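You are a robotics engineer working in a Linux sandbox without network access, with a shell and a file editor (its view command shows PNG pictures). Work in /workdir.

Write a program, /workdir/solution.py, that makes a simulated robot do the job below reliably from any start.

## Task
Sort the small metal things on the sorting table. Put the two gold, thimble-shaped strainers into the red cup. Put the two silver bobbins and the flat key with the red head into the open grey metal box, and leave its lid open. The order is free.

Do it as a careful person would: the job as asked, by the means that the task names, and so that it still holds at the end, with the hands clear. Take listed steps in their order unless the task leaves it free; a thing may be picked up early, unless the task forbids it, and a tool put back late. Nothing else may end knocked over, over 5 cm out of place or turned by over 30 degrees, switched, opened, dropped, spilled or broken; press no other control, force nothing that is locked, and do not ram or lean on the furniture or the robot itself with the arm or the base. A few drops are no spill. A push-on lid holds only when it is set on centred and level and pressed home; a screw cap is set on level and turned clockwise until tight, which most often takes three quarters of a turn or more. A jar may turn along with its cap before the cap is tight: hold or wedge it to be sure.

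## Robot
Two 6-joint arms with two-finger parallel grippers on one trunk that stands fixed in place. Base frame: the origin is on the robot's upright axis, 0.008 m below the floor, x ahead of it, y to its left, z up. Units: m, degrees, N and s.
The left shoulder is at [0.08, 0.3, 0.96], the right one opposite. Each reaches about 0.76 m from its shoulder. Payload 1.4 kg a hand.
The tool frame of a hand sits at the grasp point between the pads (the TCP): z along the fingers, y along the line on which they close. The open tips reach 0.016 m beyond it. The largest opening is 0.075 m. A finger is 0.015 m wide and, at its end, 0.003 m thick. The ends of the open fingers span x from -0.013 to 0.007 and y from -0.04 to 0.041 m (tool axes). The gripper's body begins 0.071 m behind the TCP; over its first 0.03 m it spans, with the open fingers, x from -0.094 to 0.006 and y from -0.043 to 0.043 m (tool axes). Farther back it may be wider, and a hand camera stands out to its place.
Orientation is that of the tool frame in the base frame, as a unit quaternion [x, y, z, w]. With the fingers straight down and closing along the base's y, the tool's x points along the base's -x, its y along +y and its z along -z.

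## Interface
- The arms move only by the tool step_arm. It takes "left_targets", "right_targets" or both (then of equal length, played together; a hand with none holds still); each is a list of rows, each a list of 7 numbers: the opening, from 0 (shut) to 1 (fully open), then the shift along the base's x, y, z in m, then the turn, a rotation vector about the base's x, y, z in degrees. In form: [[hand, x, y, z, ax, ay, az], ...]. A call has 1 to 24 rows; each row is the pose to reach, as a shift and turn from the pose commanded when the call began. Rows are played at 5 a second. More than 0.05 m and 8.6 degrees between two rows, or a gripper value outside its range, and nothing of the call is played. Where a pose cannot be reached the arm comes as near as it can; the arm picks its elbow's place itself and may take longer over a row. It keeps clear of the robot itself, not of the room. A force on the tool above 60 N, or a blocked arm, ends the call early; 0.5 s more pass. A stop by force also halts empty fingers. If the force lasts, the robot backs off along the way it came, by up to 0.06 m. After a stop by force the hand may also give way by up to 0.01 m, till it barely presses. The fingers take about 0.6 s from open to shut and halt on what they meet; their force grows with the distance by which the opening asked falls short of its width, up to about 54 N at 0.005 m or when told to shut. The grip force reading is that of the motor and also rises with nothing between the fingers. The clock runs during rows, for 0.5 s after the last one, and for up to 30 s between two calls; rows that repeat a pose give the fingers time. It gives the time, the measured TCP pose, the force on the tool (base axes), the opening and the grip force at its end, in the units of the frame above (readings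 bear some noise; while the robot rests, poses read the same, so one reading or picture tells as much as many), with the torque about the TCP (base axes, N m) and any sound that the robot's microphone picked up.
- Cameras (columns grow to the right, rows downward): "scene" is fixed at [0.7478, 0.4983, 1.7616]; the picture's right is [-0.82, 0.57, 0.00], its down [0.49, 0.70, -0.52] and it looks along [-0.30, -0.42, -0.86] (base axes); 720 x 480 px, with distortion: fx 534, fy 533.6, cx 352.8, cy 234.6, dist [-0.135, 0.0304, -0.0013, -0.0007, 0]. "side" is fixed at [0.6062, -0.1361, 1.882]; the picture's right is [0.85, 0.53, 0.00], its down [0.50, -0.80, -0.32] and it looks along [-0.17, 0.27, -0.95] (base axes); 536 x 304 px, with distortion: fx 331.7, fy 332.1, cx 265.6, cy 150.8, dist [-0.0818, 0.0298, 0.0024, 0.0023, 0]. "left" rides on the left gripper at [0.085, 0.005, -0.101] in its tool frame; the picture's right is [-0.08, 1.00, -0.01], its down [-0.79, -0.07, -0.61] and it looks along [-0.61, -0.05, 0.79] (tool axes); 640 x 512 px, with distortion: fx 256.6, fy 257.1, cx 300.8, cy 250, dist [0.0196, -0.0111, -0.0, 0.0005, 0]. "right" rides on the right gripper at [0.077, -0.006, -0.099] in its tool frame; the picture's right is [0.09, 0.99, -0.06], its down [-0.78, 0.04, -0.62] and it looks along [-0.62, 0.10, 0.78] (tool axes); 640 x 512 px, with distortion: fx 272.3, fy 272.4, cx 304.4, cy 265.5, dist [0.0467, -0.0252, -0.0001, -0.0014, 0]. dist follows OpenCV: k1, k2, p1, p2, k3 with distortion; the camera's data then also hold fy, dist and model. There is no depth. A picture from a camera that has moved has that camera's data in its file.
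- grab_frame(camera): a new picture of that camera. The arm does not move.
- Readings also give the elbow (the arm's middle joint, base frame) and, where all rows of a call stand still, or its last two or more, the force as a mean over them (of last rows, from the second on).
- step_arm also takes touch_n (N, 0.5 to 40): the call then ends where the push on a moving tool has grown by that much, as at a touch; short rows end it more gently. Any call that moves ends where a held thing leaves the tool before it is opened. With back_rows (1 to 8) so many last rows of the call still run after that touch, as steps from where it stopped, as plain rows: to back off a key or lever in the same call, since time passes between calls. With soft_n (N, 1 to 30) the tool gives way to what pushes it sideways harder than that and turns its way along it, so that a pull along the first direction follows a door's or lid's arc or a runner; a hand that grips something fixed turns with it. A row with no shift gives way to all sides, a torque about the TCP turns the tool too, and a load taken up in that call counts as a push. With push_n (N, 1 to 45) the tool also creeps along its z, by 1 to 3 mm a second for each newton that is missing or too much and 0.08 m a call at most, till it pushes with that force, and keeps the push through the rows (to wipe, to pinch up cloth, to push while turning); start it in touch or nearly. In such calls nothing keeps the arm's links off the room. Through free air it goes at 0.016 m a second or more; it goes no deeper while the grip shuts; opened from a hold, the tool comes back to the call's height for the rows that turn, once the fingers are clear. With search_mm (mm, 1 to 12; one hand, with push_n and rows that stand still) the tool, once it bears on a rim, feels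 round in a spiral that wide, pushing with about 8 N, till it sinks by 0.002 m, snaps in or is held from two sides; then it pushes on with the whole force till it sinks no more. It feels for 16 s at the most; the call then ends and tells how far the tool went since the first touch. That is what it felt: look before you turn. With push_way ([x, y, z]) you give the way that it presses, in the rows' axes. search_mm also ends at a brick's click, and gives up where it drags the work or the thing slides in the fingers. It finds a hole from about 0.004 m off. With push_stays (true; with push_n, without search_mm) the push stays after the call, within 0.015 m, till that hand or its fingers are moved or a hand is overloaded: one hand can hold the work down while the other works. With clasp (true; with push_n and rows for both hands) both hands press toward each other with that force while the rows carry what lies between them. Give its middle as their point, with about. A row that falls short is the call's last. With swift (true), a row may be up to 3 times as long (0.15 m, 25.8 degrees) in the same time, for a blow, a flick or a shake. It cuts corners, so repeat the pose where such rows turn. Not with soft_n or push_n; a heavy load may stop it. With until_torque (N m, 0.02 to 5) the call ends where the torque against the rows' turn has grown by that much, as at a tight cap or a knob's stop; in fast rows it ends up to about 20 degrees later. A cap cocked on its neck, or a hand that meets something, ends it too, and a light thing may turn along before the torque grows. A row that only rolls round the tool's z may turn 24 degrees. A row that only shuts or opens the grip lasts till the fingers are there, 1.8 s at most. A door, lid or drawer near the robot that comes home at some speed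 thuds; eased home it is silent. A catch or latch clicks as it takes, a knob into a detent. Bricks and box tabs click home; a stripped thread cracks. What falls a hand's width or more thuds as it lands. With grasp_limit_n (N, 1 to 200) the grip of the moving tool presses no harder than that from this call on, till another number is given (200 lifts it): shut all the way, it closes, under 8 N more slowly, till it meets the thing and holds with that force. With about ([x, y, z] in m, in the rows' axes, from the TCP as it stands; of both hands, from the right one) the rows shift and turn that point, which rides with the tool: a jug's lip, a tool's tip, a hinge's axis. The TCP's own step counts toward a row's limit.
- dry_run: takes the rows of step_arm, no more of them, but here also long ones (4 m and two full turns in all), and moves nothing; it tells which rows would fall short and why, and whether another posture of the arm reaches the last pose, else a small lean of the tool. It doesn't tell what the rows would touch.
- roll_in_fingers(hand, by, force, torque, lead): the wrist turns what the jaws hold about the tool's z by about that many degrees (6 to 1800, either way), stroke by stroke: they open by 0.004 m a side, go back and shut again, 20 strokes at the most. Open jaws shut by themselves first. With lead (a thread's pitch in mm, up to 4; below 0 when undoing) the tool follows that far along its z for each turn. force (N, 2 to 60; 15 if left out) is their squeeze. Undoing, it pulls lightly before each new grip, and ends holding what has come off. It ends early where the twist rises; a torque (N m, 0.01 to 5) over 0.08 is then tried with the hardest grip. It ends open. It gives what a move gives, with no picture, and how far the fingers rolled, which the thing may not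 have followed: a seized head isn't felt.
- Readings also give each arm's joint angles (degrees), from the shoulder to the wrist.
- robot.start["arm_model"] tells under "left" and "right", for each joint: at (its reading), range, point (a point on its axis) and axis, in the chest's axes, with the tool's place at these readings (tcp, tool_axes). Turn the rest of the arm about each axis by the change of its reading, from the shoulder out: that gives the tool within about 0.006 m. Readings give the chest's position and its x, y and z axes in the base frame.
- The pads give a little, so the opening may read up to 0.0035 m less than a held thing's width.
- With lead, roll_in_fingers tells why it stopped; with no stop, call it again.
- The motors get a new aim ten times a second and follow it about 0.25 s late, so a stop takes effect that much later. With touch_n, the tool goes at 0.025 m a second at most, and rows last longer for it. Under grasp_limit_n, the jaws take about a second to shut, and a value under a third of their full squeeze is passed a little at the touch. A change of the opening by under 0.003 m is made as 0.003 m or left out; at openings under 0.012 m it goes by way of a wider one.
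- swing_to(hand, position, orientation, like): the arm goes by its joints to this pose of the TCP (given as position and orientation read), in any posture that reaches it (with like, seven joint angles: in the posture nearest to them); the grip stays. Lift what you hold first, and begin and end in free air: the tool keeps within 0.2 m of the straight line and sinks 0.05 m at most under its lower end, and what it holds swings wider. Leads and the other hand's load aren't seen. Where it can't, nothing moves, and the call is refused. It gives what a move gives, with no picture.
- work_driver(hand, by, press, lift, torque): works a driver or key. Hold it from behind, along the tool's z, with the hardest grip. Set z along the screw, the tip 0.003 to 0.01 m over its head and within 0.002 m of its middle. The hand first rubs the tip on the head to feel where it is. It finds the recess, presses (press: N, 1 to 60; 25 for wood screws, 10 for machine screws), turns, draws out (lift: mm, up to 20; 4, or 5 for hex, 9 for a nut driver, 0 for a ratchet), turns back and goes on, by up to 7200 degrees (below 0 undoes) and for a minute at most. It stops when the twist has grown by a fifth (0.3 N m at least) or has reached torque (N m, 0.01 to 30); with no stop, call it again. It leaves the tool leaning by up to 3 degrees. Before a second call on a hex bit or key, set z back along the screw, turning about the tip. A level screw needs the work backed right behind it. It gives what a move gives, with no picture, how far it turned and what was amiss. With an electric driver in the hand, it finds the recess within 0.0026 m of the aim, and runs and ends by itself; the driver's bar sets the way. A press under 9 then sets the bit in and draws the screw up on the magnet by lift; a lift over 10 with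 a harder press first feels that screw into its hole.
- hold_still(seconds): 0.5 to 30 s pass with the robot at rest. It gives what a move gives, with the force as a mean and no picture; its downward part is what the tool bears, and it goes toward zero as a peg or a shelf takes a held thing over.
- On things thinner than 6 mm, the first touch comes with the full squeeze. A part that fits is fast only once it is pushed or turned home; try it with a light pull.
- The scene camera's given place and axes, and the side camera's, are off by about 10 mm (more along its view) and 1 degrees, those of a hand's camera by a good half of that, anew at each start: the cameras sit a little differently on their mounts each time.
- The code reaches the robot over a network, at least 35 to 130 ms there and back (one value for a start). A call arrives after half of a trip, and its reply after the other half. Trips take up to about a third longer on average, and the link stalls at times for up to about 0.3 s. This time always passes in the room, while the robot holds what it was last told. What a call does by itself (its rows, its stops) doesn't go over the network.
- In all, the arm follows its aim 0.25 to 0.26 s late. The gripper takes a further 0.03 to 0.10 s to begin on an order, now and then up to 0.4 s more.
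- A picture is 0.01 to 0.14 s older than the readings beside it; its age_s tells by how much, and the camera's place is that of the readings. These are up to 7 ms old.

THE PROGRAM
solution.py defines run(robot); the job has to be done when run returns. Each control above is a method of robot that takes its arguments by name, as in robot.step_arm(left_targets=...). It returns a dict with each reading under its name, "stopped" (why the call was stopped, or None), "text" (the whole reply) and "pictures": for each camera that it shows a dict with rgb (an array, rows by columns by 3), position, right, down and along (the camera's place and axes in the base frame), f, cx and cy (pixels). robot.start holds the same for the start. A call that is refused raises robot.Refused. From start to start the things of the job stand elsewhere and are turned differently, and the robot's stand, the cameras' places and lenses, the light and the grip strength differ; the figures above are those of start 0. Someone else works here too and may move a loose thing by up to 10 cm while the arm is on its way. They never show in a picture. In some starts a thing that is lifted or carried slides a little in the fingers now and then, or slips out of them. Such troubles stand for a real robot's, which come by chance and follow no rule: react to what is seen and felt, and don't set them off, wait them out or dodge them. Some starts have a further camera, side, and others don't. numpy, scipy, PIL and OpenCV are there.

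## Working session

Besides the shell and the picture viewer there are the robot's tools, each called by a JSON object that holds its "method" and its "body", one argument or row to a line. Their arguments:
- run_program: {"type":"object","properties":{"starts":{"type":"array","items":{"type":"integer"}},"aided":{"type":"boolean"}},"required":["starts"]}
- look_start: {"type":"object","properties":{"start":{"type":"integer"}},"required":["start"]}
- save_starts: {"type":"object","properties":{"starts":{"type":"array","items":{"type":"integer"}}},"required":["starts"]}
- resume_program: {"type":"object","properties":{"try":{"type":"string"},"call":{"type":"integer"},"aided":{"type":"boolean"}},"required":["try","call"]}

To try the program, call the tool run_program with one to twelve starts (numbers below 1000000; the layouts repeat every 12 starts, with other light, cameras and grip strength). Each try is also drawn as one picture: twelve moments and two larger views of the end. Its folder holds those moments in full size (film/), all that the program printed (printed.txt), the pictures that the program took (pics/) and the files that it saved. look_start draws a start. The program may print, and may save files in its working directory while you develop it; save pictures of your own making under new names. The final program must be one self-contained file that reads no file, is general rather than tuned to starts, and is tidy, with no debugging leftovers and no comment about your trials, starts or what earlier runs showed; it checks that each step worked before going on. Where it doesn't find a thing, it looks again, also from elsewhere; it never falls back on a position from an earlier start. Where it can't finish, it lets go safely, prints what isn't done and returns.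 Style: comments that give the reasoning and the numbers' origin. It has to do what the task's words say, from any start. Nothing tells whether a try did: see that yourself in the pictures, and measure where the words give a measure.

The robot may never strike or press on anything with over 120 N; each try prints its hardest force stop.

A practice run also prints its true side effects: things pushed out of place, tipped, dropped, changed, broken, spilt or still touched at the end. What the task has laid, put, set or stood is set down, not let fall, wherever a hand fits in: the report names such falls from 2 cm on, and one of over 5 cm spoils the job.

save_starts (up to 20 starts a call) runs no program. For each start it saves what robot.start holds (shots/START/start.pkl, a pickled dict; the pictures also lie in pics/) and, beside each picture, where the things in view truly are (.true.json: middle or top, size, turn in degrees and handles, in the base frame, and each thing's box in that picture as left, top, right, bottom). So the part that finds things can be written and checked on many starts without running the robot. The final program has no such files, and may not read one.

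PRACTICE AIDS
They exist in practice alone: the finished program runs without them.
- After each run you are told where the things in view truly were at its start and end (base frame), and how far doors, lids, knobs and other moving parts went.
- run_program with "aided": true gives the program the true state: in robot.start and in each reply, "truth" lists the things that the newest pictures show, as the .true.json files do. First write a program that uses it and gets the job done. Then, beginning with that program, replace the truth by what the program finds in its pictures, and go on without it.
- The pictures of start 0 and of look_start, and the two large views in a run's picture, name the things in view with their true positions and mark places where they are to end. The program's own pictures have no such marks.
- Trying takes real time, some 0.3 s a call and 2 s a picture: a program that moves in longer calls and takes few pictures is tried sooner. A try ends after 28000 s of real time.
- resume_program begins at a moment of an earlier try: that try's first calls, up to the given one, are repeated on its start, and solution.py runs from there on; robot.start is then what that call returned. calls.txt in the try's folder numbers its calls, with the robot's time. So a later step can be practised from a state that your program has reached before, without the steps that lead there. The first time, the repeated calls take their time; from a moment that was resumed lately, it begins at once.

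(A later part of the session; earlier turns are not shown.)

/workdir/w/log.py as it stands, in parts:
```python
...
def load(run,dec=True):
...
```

View /workdir/runs/015_start124/film.png

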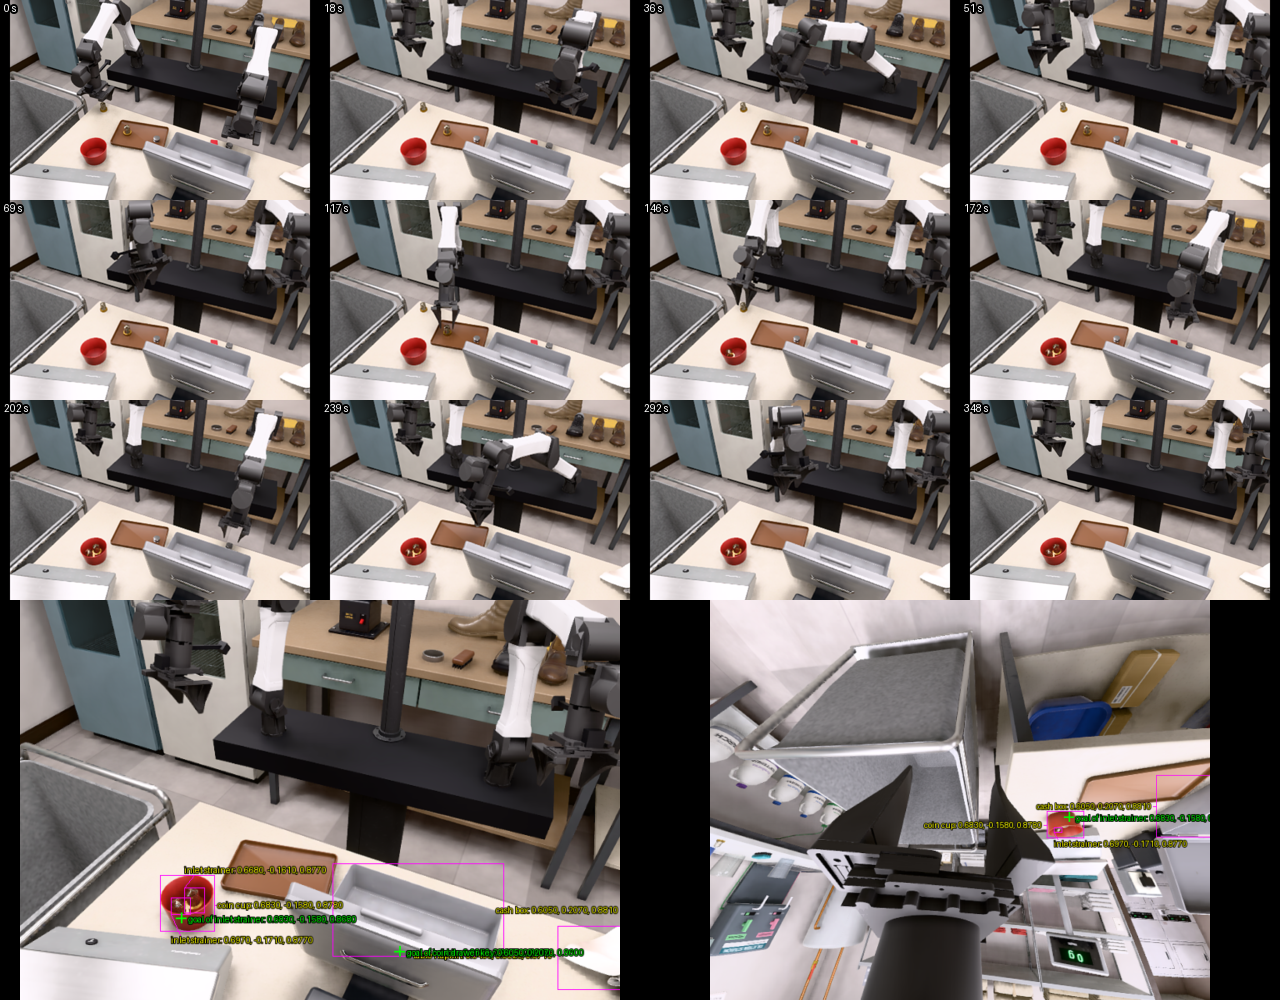

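```bash
cd /workdir/w && export OMP_NUM_THREADS=1 OPENBLAS_NUM_THREADS=1; cat > endpics.py <<'E'
# for each run: the last hand-camera picture that looks most directly into the box, and into the cup
import sys,glob,json,re,cv2,numpy as np
tiles=[]
for d in sorted(g for a in sys.argv[1:] for g in glob.glob(f'/workdir/runs/{a}*')):
    fs=sorted(f for f in glob.glob(d+'/pics/*_left.png'))[-4:]
    best=None
    for f in fs:
        c=json.load(open(f[:-3]+'json')); c=c.get('camera',c) if isinstance(c.get('camera'),dict) else c
        dist=np.linalg.norm(np.array(c['position'])[:2]-[.58,.24])
        if best is None or dist<best[0]: best=(dist,f)
    im=cv2.rotate(cv2.imread(best[1])[:400],cv2.ROTATE_180); cv2.putText(im,d.split('/')[-1],(5,20),0,.6,(0,255,255),2); tiles.append(im)
while len(tiles)%3: tiles.append(tiles[0]*0)
cv2.imwrite('end.png',np.vstack([np.hstack(tiles[i:i+3]) for i in range(0,len(tiles),3)]))
E
python - <<'E'
import glob,cv2,numpy as np
T=[]
for s in (124,120):
    fs=sorted(glob.glob(f'/workdir/runs/015_start{s}/pics/*_left.png'))[-4:-1]
    T.append(np.hstack([cv2.imread(f)[:420] for f in fs]))
cv2.imwrite('end.png',np.vstack(T))
E
sed -n '/^\[118\] gripped/,$p' ../runs/015_start124/out.txt | grep -v "  move" | cut -c1-170;  sed -n '/^\[104\] gripped/,/^\[156\]/p' ../runs/015_start120/out.txt | cut -c1-170
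```

```text
[118] gripped bobbin [0.4568 0.2713 0.8488] 0.0237 [-0.      0.0011 -0.0023]
[121]    again box [0.6034 0.2063 0.8476] [ 4.9 -4.2  1.5] 0 33
[124] release [0.5837 0.245  0.8506] fall 0.0012 tip 0.0 False
[127]    again bobbin [0.5837 0.245  0.8506] [ 5.8 -1.3  0. ] 0 26
[127]    again box [0.6034 0.2063 0.8476] [ 3.  -5.5  5.3] 0 29
[127] == sort bobbin [0.5287 0.0109 0.8507]
[127] offer left 0.6248202735636911 0.1665005312346224 1.1224751562774717
[127] offer right 0.5161550995728322 7.293443736991891 1.214230771850427
[129]    again bobbin [0.5287 0.0109 0.8507] [ 9.5 -8.   0. ] 0 27
[129]    again tray [ 0.5308 -0.055   0.851 ] [ 9.8 -2.3  1.8] 0 50
[129]    again bobbin [0.5382 0.0029 0.8507] [ 0.1 -0.1  0. ] 0 27
[132]    again bobbin [0.5382 0.0029 0.8507] [-5.5  5.1  0. ] 0 38
[135] gripped bobbin [0.5326 0.008  0.8507] 0.024 [0.0003 0.0004 0.0039]
[138]    again box [0.6034 0.2063 0.8476] [ 7.9 -5.3  5.5] 0 30
[141] release [0.6276 0.2803 0.8506] fall -0.0005 tip 3.0 False
[144]    again bobbin [0.6276 0.2803 0.8506] [0.6 0.7 0. ] 0 22
[144]    again box [0.6034 0.2063 0.8476] [12.7 -6.1  4.6] 0 31
[161]    again box [0.6034 0.2063 0.8476] [-1.7  3.   0.6] 1 26
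[161] search box 8 box [0.603 0.205] 0.26; box [ 0.793 -0.52 ] 0.22;
[161]    again cup [ 0.6834 -0.1572  0.8448] [-2.4 -0.6  2.4] 0 48
[161]    again tray [ 0.5308 -0.055   0.851 ] [ 2.8  1.6 -3.5] 0 41
[161] search tray 8 tra [ 0.534 -0.053] 0.44;
[161] search key 8 key [0.578 0.177] 0.38;
[161] search strainer 8
[161] search bobbin 8 bob [0.585 0.247] 0.35; bob [0.611 0.29 ] 0.29; fal [0.578 0.251] 0.26; fal [0.608 0.29 ] 0.22; bob [0.759 0.512] 0.16;
[161] all 0.8511 
     box [0.6017 0.2093 0.8481] -3 1.06 0.26 
     cup [ 0.681  -0.1578  0.8471] 0 1.00 0.48 
     tray [ 0.5342 -0.0529  0.8466] 10 1.00 0.44 
     key [0.5778 0.1766 0.8517] -7 1.00 0.38 
     strainer [ 0.6979 -0.1677  0.8511] -39 1.00 0.36 
     strainer [ 0.6612 -0.1643  0.8511] 9 1.00 0.36 
     bobbin [0.5847 0.2475 0.8495] 0 1.00 0.35 
     bobbin [0.6107 0.2897 0.8501] 0 1.00 0.29
[178]    again box [0.6017 0.2093 0.8481] [ 1.  -1.7 -1.2] 0 24
[178] search box 16 box [0.603 0.207] 0.26; box [ 0.844 -0.475] 0.17;
[178]    again cup [ 0.681  -0.1578  0.8471] [ 0.7 -0.5 -1.1] 0 46
[178]    again tray [ 0.5342 -0.0529  0.8466] [ 0.1 -1.7 -0.2] 0 45
[178] search key 16 key [0.579 0.175] 0.41;
[178] search strainer 16
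[178] search bobbin 16 bob [0.584 0.247] 0.37; bob [0.612 0.288] 0.30; fal [0.583 0.247] 0.26; fal [0.609 0.288] 0.26;
[178] all 0.8511 
     box [0.6034 0.2066 0.8458] -3 1.07 0.26 
     cup [ 0.6816 -0.1583  0.846 ] 0 1.00 0.46 
     tray [ 0.5343 -0.0546  0.8464] 10 1.00 0.45 
     key [0.5789 0.1747 0.8492] -9 1.00 0.41 
     strainer [ 0.6985 -0.1683  0.85  ] -39 1.00 0.36 
     strainer [ 0.6619 -0.1648  0.85  ] 9 1.00 0.36 
     bobbin [0.5841 0.2469 0.8501] 0 1.00 0.37 
     bobbin [0.6118 0.2878 0.8487] 0 1.00 0.30
[179] cpu 108
[104] gripped bobbin [0.4491 0.375  0.8654] 0.0233 [-0.0001  0.0009  0.0008]
[105]   move l [0.4418 0.3758 0.9606] err [ 0.6 -1.2 -2.4] tilt 27 [2.1, 0.5, -2.7] 0.0233
[106]   move l [0.5555 0.3097 0.9606] err [-0.4  2.7  2.4] tilt 27 [2.1, 0.4, -0.1] 0.0233
[107]    again box [0.5614 0.3445 0.8643] [ 0.6 -0.6 -0.6] 0 37
[108]   move l [0.5555 0.3097 0.9606] err [-0.   0.3  0.9] tilt 27 [-7.2, 0.7, -1.1] 0.0233
[109]   move l [0.5555 0.3097 0.9101] err [-0.1 -0.5 -1.1] tilt 27 [4.2, 0.1, 2.4] 0.0233
[110]   move l [0.5555 0.3097 0.894 ] err [ 0.4 -1.   0.1] tilt 27 [4.4, 0.8, 2.4] 0.0233
[110] release [0.5632 0.3085 0.8673] fall 0.0039 tip 0.0 False
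[112]   move l [0.555  0.309  0.9549] err [ 0.2 -0.4 -6.5] tilt 26 [-0.1, 0.3, -2.7] 0.0302
[113]    again bobbin [0.5632 0.3085 0.8673] [0.7 0.4 0. ] 0 19
[113]    again box [0.5614 0.3445 0.8643] [ 0.8 -0.5  0.5] 0 35
[113] == sort key [0.4361 0.2224 0.8668]
[113] offer left 0.4011537248607813 0.04000000000000001 0.8747446491375878
[114]   move l [0.5551 0.3086 0.9549] err [-0.3 -0.1  1.3] tilt 26 [-0.2, 0.9, -1.6] 0.0302
[115]   move l [0.4312 0.2213 0.9549] err [0.3 0.8 4.4] tilt 19 [4.5, 0.4, 1.7] 0.0483
[116]    again key [0.4361 0.2224 0.8668] [-0.3 -0.8  0. ] -1 45
[116]    again key [0.4358 0.2215 0.8668] [0. 0. 0.] 0 45
[116]    again bobbin [0.5109 0.1192 0.8693] [-0.7 -1.   0. ] 0 31
[117]   move l [0.4309 0.2205 0.9549] err [-1.   0.3  2.9] tilt 18 [2.4, 0.3, 0.5] 0.0483
[118]   move l [0.4309 0.2205 0.9118] err [ 0.9 -1.3 -0.2] tilt 18 [-4.4, 1.1, 0.8] 0.0483
[119]    again key [0.4358 0.2215 0.8668] [0.7 0.2 0. ] 0 44
[120]   move l [0.4317 0.2207 0.8998] err [ 0.2 -0.9 -0.1] tilt 18 [0.2, -0.3, 1.4] 0.0483
[121]   move l [0.4317 0.2207 0.8847] err [ 0.1 -0.3  0.4] tilt 18 [-0.8, -0.2, 1.2] 0.0483
[122]   move l [0.4317 0.2207 0.8818] err [ 0.2 -0.5  2. ] tilt 18 [-0.1, 0.4, 4.1] 0.0483
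[123] gripped key [0.4365 0.2217 0.8668] 0.0251 [ 0.0007 -0.0003  0.0019]
[124]   move l [0.4324 0.2204 0.9549] err [-1.   1.  -5.5] tilt 18 [0.6, 0.0, -2.5] 0.0251
[125]   move l [0.5357 0.3778 0.9549] err [ 0.4 -0.1  4.2] tilt 19 [-6.2, -1.0, -2.2] 0.0251
[126]    again box [0.5614 0.3445 0.8643] [0.2 0.8 0.1] 0 37
[127]   move l [0.5357 0.3778 0.9549] err [0.1 0.4 0.5] tilt 18 [1.4, 0.2, 1.7] 0.0251
[128]   move l [0.5357 0.3778 0.9043] err [-0.6 -0.2 -4.7] tilt 18 [5.3, 0.3, 1.2] 0.0251
[129]   move l [0.5357 0.3778 0.8863] err [-0.3 -0.3  1.9] tilt 18 [4.4, 1.4, 1.0] 0.0251
[129] release [0.5396 0.3782 0.8673] fall 0.0039 tip 0.0 False
[131]   move l [0.5354 0.3773 0.9549] err [ 0.3  0.4 -0. ] tilt 19 [-4.6, -0.9, -0.8] 0.0321
[132]    again key [0.5396 0.3782 0.8673] [1.  0.1 0. ] 0 46
[132]    again box [0.5614 0.3445 0.8643] [ 0.4  0.8 -0.2] 0 37
[132] == sort bobbin [0.5109 0.1192 0.8693]
[132] offer left 0.2118898930990949 0.04000000000000001 0.9510565254611396
[133]   move l [0.5067 0.1219 0.9549] err [0.3 1.  2.2] tilt 18 [-6.0, 1.0, -2.4] 0.0471
[134]    again bobbin [0.5109 0.1192 0.8693] [-0.6 -0.9  0. ] 0 31
[134]    again tray [0.521  0.0599 0.8661] [-0.9 -0.1  0.2] 0 51
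[134]    again bobbin [0.5103 0.1183 0.8693] [0. 0. 0.] 0 31
[135]   move l [0.5056 0.1202 0.9549] err [ 0.2 -1.2 -0.1] tilt 18 [-1.0, 1.1, 1.2] 0.0471
[136]   move l [0.5056 0.1202 0.9214] err [-0.6  0.5 -5.4] tilt 18 [5.4, -2.1, 0.5] 0.0471
[137]    again bobbin [0.5103 0.1183 0.8693] [ 1.1 -0.   0. ] 0 38
[138]   move l [0.5067 0.1201 0.9094] err [ 0.7 -0.3  3.2] tilt 18 [5.2, -2.1, 0.5] 0.0471
[139]   move l [0.5067 0.1201 0.8975] err [-0.9  0.4 -2.1] tilt 18 [0.3, -0.1, -0.9] 0.0471
[140]   move l [0.5067 0.1201 0.8914] err [-0.7  0.1  3.9] tilt 18 [-4.4, 2.4, 0.1] 0.0471
[141]   move l [0.5067 0.1201 0.8914] err [-0.3 -0.4  3.9] tilt 18 [-3.7, 1.3, 0.3] 0.0471
[142]   move l [0.5067 0.1201 0.8914] err [ 2.1 -0.9  3.7] tilt 19 [-0.5, 0.6, 1.2] 0.0471
[143] gripped bobbin [0.5114 0.1183 0.8693] 0.024 [ 0.002  -0.001  -0.0007]
[144]   move l [0.5087 0.1192 0.9592] err [-0.6  1.3 -4.7] tilt 18 [6.2, -3.3, 3.3] 0.024
[145]   move l [0.5216 0.2725 0.9592] err [-1.2  2.  -3.1] tilt 18 [3.3, -0.8, -0.5] 0.024
[146]    again box [0.5614 0.3445 0.8643] [0.6 2.2 1.1] 0 34
[147]   move l [0.5216 0.2725 0.9592] err [1.2 0.6 4. ] tilt 19 [5.5, 0.1, 1.3] 0.024
[148]   move l [0.5216 0.2725 0.9087] err [-0.5 -0.2 -1.7] tilt 18 [-6.2, 0.8, -1.5] 0.024
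[149]   move l [0.5216 0.2725 0.892 ] err [ 2.9 -0.7 11. ] tilt 19 [-2.1, -0.2, 4.2] 0.024
[150]   move l [0.5216 0.2725 0.8907] err [ 5.3  0.  11. ] tilt 20 [1.8, 0.5, 7.3] 0.024
[150] release [0.5303 0.2729 0.8673] fall 0.0127 tip 2.0 True
[152]   move l [0.5271 0.2728 0.955 ] err [ -7.5  -0.1 -16. ] tilt 18 [-4.6, 0.9, -1.8] 0.031
[153]   move l [0.5196 0.2727 0.955 ] err [ 0.6 -0.4  2.1] tilt 18 [-6.5, 0.9, -3.0] 0.031
[154]    again bobbin [0.5303 0.2729 0.8673] [-10.4   4.3   0. ] 0 14
[154]    again box [0.5614 0.3445 0.8643] [ 1.1 -0.1  0.7] 0 36
[155]   move l [0.48 0.02 1.04] err [ 0.   0.9 -1.3] tilt 30 [-3.8, 3.8, -3.0] 0.0746
[157]   move l [0.4  0.15 1.04] err [-0.3 -1.9 -3.5] tilt 13 [4.5, -1.5, 3.4] 0.0746
[159]   move l [0.46 0.3  1.06] err [-1.6 -0.6  1.4] tilt 20 [-4.4, -0.8, -3.6] 0.0746
[161]   move l [0.38 0.38 1.05] err [ 1.8 -0.1 -1.1] tilt 12 [2.6, 0.3, 1.3] 0.0746
[163]   move l [0.28 0.4  1.03] err [-1.  -0.   1.1] tilt 15 [3.3, 0.5, 2.4] 0.0746
[164]   move r [ 0.38 -0.38  1.05] err [-0.8  0.4  1. ] tilt 10 [-4.8, 1.1, -2.9] 0.0746
[166]   move r [ 0.46 -0.3   1.06] err [ 1.9 -0.2 -0.2] tilt 19 [-3.7, -0.6, -3.2] 0.0746
[168]   move r [ 0.4  -0.15  1.04] err [-2.6  0.3 -1.2] tilt 10 [-0.4, -0.6, 0.9] 0.0746
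[170]   move r [ 0.48 -0.02  1.04] err [ 3.5 -0.8  2.8] tilt 29 [-5.1, -2.7, -3.4] 0.0746
[171]    again box [0.5614 0.3445 0.8643] [-0.9  2.1  0.5] 0 29
[171]    again cup [0.6755 0.0184 0.8629] [-1.7  0.2  1.2] 0 52
[171]    again tray [0.521  0.0599 0.8661] [-0.4  0.5 -0.8] 0 50
[171] search key 8 key [0.538 0.379] 0.51;
[171] search strainer 8
[171] search bobbin 8 bob [ 0.584 -0.018] 0.19;
[171] all 0.8658 
     box [0.5605 0.3465 0.8648] 2 1.00 0.29 
     cup [0.6738 0.0186 0.8641] 0 1.01 0.52 
     tray [0.5206 0.0604 0.8653] 8 1.00 0.50 
     key [0.5379 0.3786 0.8703] 185 1.00 0.51 
     strainer [ 0.6798 -0.0023  0.8681] 8 1.00 0.36 
     strainer [0.6719 0.0286 0.8681] 24 1.00 0.36 
     bobbin [0.5624 0.3105 0.8678] 5 1.00 0.26 
     bobbin [0.5296 0.2749 0.8678] 27 1.00 0.26
[172]   move r [ 0.28 -0.4   1.03] err [-3.7  1.1 -3.5] tilt 15 [0.9, 0.4, 0.9] 0.0746
[172] cpu 84
```

View /workdir/w/end.png

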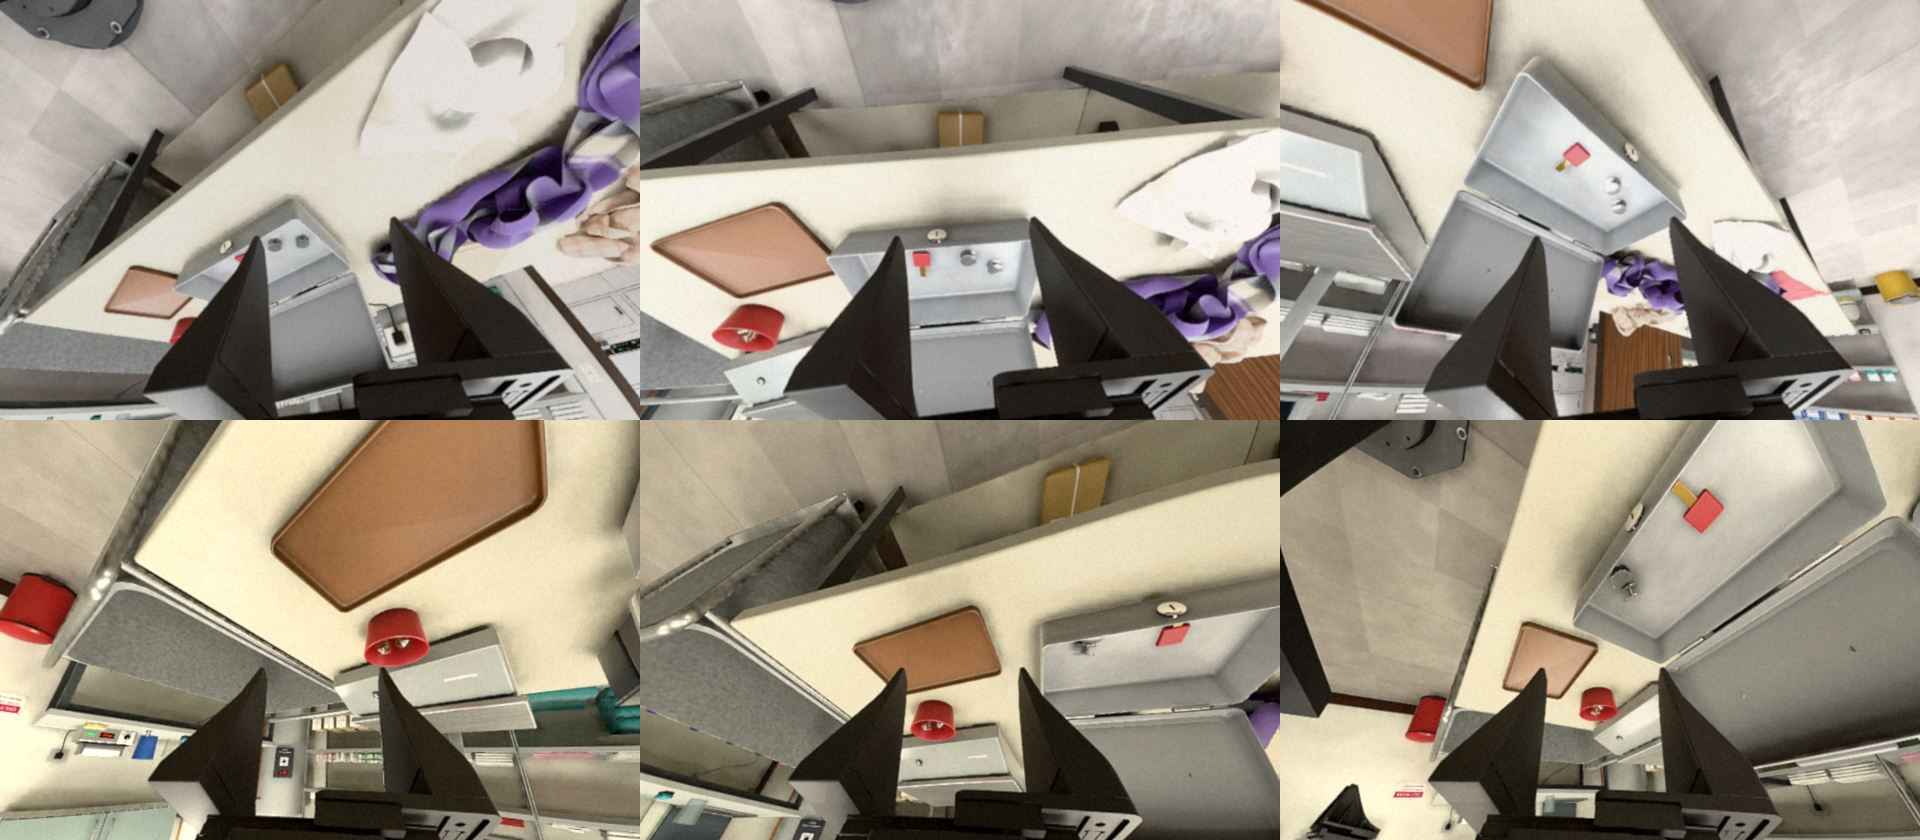

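```bash
cd /workdir/w && sed -n '/^\[7[5-9]\]/p;/^\[8[01]\]/p' ../runs/015_start129/out.txt | cut -c1-150; echo; sed -n '/^\[62\] gripped/,/^\[65\]/p' ../runs/015_start131/out.txt | cut -c1-150;  sed -n '/^\[98\] ==/,/^\[125\]/p' ../runs/015_start131/out.txt | cut -c1-150; sed -n '/^\[23[4-9]\]/p;/^\[24[0-6]\]/p;/^\[263\] \(==\|search bob\)/p;/^\[26[4-9]\]/p;/^\[27[0-5]\]/p;/^\[309\] \(==\|search bob\)/p;/^\[31[0-8]\]/p' ../runs/015_start131/out.txt | cut -c1-170
```

```text
[75]    again strainer [ 0.4276 -0.2045  0.8511] [-0.5 -0.9  0. ] 0 50
[76]   move r [ 0.4229 -0.2065  0.9033] err [ 0.1  0.9 -1.3] tilt 36 [0.2, -0.5, 1.7] 0.0429
[77]   move r [ 0.4229 -0.2065  0.887 ] err [1.9 0.3 0.9] tilt 36 [-0.4, 0.3, 0.8] 0.0429
[78]   move r [ 0.4229 -0.2065  0.8853] err [-0.2  0.  -1.1] tilt 36 [0.7, 1.0, 2.2] 0.0429
[79] gripped strainer [ 0.4271 -0.2054  0.8511] 0.0191 [ 0.0002  0.0005 -0.0008]
[80]   !! step_arm ['heard: thud, thud', 'stopped in row 6 (right hand): the held thing left the tool; the commanded pose is now the measured one']
[80] SETBACK the load slipped out of the fingers
[81]   move r [ 0.48 -0.02  1.04] err [-1.1 -2.5 -0.7] tilt 28 [-9.6, -5.9, -6.9] 0.0751

[62] gripped strainer [ 0.5975 -0.0834  0.8615] 0.0192 [-0.0016 -0.0016 -0.0044]
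[63]   move r [ 0.5908 -0.087   0.9574] err [-0.9 -2.2 -5.9] tilt 53 [0.6, 0.4, -3.1] 0.0192
[64]   !! step_arm ['stopped in row 4 (right hand): the held thing left the tool; the commanded pose is now the measured one']
[64] SETBACK the load slipped out of the fingers
[65]   move r [ 0.48 -0.02  1.04] err [ 2.  -1.4 -0.3] tilt 29 [-8.4, -6.2, -5.2] 0.0748
[98] == sort fallen strainer [ 0.6226 -0.0385  0.8592]
[98] offer left 10.368735133638518 25.473094873738273 1.383836536494563
[98] offer right 8.059958696500297 19.798084387855134 1.3435911692654043
[99]   move r [ 0.612  -0.0399  0.9484] err [1.2 2.  2. ] tilt 41 [3.0, 2.4, 1.4] 0.044
[100]    again fallen strainer [ 0.6226 -0.0385  0.8592] [ 1.8 -3.4  0. ] 1 35
[100]    again cup [ 0.7522 -0.0207  0.8533] [ 0.2 -4.4  1.4] 0 54
[100]    again tray [ 0.5845 -0.0652  0.8565] [-0.1 -1.7  1.4] -1 48
[100]    again strainer [ 0.7028 -0.2106  0.8556] [ 2.1 -3.   0. ] 0 40
[100]    again fallen strainer [ 0.6244 -0.0419  0.8592] [-0.2  0.   0. ] 0 35
[100]    again bobbin [ 0.5942 -0.0145  0.8604] [ 3.  -2.8  0. ] 0 25
[101]   move r [ 0.614  -0.0428  0.945 ] err [ 1.3 -4.4 -5.7] tilt 42 [-3.4, -2.2, -1.3] 0.044
[102]   move r [ 0.614  -0.0428  0.9091] err [-1.5  1.   3.1] tilt 42 [5.8, 3.6, 1.9] 0.044
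[103]    again fallen strainer [ 0.6244 -0.0419  0.8592] [0.8 3.5 0. ] -1 37
[104]   move r [ 0.6148 -0.0393  0.8971] err [0.  0.2 5.8] tilt 43 [2.2, 1.3, 1.1] 0.044
[105]   move r [ 0.6148 -0.0393  0.8879] err [0.8 0.8 7.5] tilt 43 [0.5, -0.7, 0.9] 0.044
[106]   move r [ 0.6148 -0.0393  0.8804] err [-0.5  0.  -2.5] tilt 42 [-3.1, -2.0, 0.2] 0.044
[107] gripped fallen strainer [ 0.6252 -0.0385  0.8592] 0.0197 [-0.0004  0.     -0.0016]
[108]   move r [ 0.6145 -0.0392  0.9474] err [-1.2 -0.2 -7.2] tilt 42 [-3.5, -2.1, -1.3] 0.0197
[109]   move r [ 0.723  -0.0172  0.9791] err [-1.6  0.9 -4.2] tilt 69 [-7.5, -3.0, -0.6] 0.0197
[110]    again cup [ 0.7522 -0.0207  0.8533] [-0.1 -2.3  1. ] 0 46
[111]   move r [ 0.7285 -0.0118  0.9866] err [ 2.7 -3.7 -0.3] tilt 74 [-5.9, -3.0, -1.1] 0.0197
[112]   move r [ 0.7285 -0.0118  0.9323] err [-1.1  2.2  4.7] tilt 70 [-0.5, -0.9, 1.8] 0.0197
[113]   move r [ 0.7285 -0.0118  0.9221] err [-1.7  1.3 -0.3] tilt 69 [-4.7, -3.0, 0.5] 0.0197
[114]   move r [ 0.7285 -0.0118  0.9143] err [1.3 3.2 6.3] tilt 69 [-2.0, 0.1, 1.8] 0.0197
[115]   move r [ 0.7285 -0.0118  0.9143] err [1.7 2.1 7.8] tilt 70 [-4.2, -1.7, 2.4] 0.0197
[115] release [ 0.7477 -0.005   0.8582] fall 0.0459 tip 28.0 True
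[116]   move r [ 0.7302 -0.0097  0.9892] err [ -3.9  -3.7 -27.9] tilt 71 [-1.3, 0.3, -2.5] 0.0197
[117]   move r [ 0.7263 -0.0133  0.9864] err [ 1.5 -0.5  2. ] tilt 73 [-3.4, -0.7, -2.3] 0.0197
[118]   move r [ 0.7285 -0.0118  0.9866] err [-0.6 -0.8  3.2] tilt 74 [-0.5, 0.2, -0.8] 0.0197
[119]    again cup [ 0.7521 -0.0231  0.8542] [-1.6  0.6  1.1] 0 47
[120]   move r [ 0.7269 -0.0111  0.9866] err [ 1.1 -0.   3.3] tilt 74 [5.4, 2.1, 0.2] 0.0197
[121]   move r [ 0.7269 -0.0111  0.9305] err [-1.3  0.3  4. ] tilt 69 [-6.1, -2.8, 0.4] 0.0197
[122]   move r [ 0.7269 -0.0111  0.9195] err [0.3 0.5 2.2] tilt 69 [0.5, -0.2, 0.0] 0.0197
[123]   move r [ 0.7269 -0.0111  0.9125] err [2.2 1.9 8. ] tilt 70 [4.5, 2.5, 2.3] 0.0197
[124]   move r [ 0.7269 -0.0111  0.9125] err [2.1 1.2 7.8] tilt 70 [1.0, 0.0, 3.7] 0.0197
[124] release [ 0.7465 -0.0054  0.8594] fall 0.0429 tip 28.0 True
[125]   move r [ 0.729 -0.01   0.988] err [ -4.6  -2.9 -36.1] tilt 71 [1.7, 0.7, -3.0] 0.0197
[234]    again key [0.6339 0.2453 0.8599] [ 0.5 -3.3  0. ] 0 47
[234]    again box [0.651  0.2097 0.8569] [0.2 1.3 0.7] 0 38
[234] == sort bobbin [0.5903 0.0139 0.8625]
[234] offer left 4.889291014602293 0.21160273347046846 1.207766298169532
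[235]   move l [0.5816 0.0152 0.9461] err [ 2.3 -2.5  3.8] tilt 36 [-3.7, 1.3, 0.9] 0.047
[236]    again bobbin [0.5903 0.0139 0.8625] [2.  0.4 0. ] 0 39
[236]    again box [0.651  0.2097 0.8569] [2.  2.6 0.4] 0 30
[236]    again tray [ 0.5885 -0.0637  0.8565] [-0.1  1.   1.6] 0 45
[236]    again bobbin [0.5923 0.0143 0.8625] [ 0.2 -0.   0. ] 0 39
[237]   move l [0.5827 0.014  0.946 ] err [-0.1  2.8 -7.8] tilt 38 [5.9, -3.3, 1.1] 0.047
[238]   move l [0.5827 0.014  0.914 ] err [ 0.8 -0.5 11.1] tilt 38 [-2.1, 1.5, -0.4] 0.047
[239]    again bobbin [0.5923 0.0143 0.8625] [-1.8 -0.2  0. ] 0 38
[240]   move l [0.5809 0.0138 0.902 ] err [-2.   1.2 -9.5] tilt 35 [-6.7, 4.9, -0.8] 0.047
[241]   move l [0.5809 0.0138 0.884 ] err [ 3.5 -1.5  4.3] tilt 37 [5.3, -3.4, 2.1] 0.047
[242]   move l [0.5809 0.0138 0.884 ] err [ 3.4 -1.6  4.3] tilt 38 [4.9, -2.6, 2.9] 0.047
[243]   move l [0.5809 0.0138 0.884 ] err [-0.3 -0.6  3.6] tilt 36 [-12.2, 8.4, -0.4] 0.047
[244] gripped bobbin [0.5905 0.0141 0.8625] 0.0 [-0.0069  0.0014 -0.0054]
[245] SETBACK the fingers missed the bobbin
[246]   move l [0.5749 0.0148 0.9461] err [-0.9  0.   2.5] tilt 37 [-10.5, 7.6, -3.6] 0.0467
[263] search bobbin 8 bob [0.605 0.027] 0.27; bob [0.63  0.177] 0.27; fal [0.603 0.027] 0.22; fal [0.655 0.241] 0.19; fal [0.629 0.176] 0.19; bob [ 0.814 -0.217] 0.18;
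[263] == sort bobbin [0.6048 0.0269 0.8601]
[264]   move r [ 0.28 -0.4   1.03] err [0.5 1.1 1. ] tilt 15 [2.1, -1.5, 1.1] 0.0751
[265]   move l [0.5981 0.036  0.9574] err [-2.4  1.4  4.8] tilt 36 [-7.8, 4.2, -2.4] 0.0475
[266]    again bobbin [0.6048 0.0269 0.8601] [-0.3 -4.3  0. ] 0 25
[267]   move l [0.5975 0.0314 0.9513] err [-0.1 -0.7  0.2] tilt 37 [3.6, -0.7, 0.6] 0.0475
[268]   move l [0.5975 0.0314 0.9146] err [ 0.8  0.5 -5.7] tilt 34 [3.3, -0.6, 0.7] 0.0475
[269]    again bobbin [0.6045 0.0226 0.8601] [-0.5  1.7  0. ] 0 22
[270]   move l [0.597  0.0331 0.9026] err [ -3.    0.9 -14.9] tilt 33 [8.5, -3.5, 1.0] 0.0475
[271]   move l [0.597  0.0331 0.8846] err [ 0.5 -0.4  2.7] tilt 35 [5.7, -1.5, 0.4] 0.0475
[272]   move l [0.597  0.0331 0.8846] err [-0.3  0.2  1.1] tilt 35 [-1.5, 0.4, -1.0] 0.0475
[273] gripped bobbin [0.6041 0.0243 0.8601] 0.0 [ 0.0009 -0.0007  0.003 ]
[274] SETBACK the fingers missed the bobbin
[275]   move l [0.5973 0.0327 0.9513] err [ 3.  -0.8 13.8] tilt 38 [-4.5, 2.6, -1.7] 0.0467
[309] search bobbin 16 bob [0.632 0.175] 0.40; bob [0.633 0.243] 0.32; bob [0.619 0.012] 0.27; fal [0.63  0.174] 0.26; fal [0.653 0.238] 0.19; fal [0.614 0.014] 0.19;
[309] == sort bobbin [0.6189 0.0122 0.8588]
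[310]   move l [0.6118 0.0198 0.9458] err [1.6 1.5 3.5] tilt 43 [-5.5, 1.9, -1.0] 0.0467
[311]    again bobbin [0.6189 0.0122 0.8588] [0.3 1.6 0. ] 0 26
[312]   move l [0.6102 0.0221 0.9509] err [  1.5   1.1 -16.7] tilt 39 [5.6, -1.8, 1.0] 0.0467
[313]   move l [0.6102 0.0221 0.9131] err [-1.2  0.6 -0.4] tilt 38 [7.7, -3.7, 1.2] 0.0467
[314]    again bobbin [0.6192 0.0138 0.8588] [-0.8 -3.6  0. ] 0 25
[315]   move l [0.6094 0.0185 0.9011] err [-0.4  0.   7.1] tilt 38 [2.0, -0.4, -0.9] 0.0467
[316]   move l [0.6094 0.0185 0.8932] err [ 0.8 -0.7 -0.3] tilt 38 [5.3, -1.9, 2.2] 0.0467
[317]   move l [0.6094 0.0185 0.8831] err [ 0.6 -0.3  0.6] tilt 38 [5.7, -2.4, 0.9] 0.0467
[318] gripped bobbin [0.6184 0.0102 0.8588] 0.0232 [ 0.0018 -0.0005  0.0005]
```

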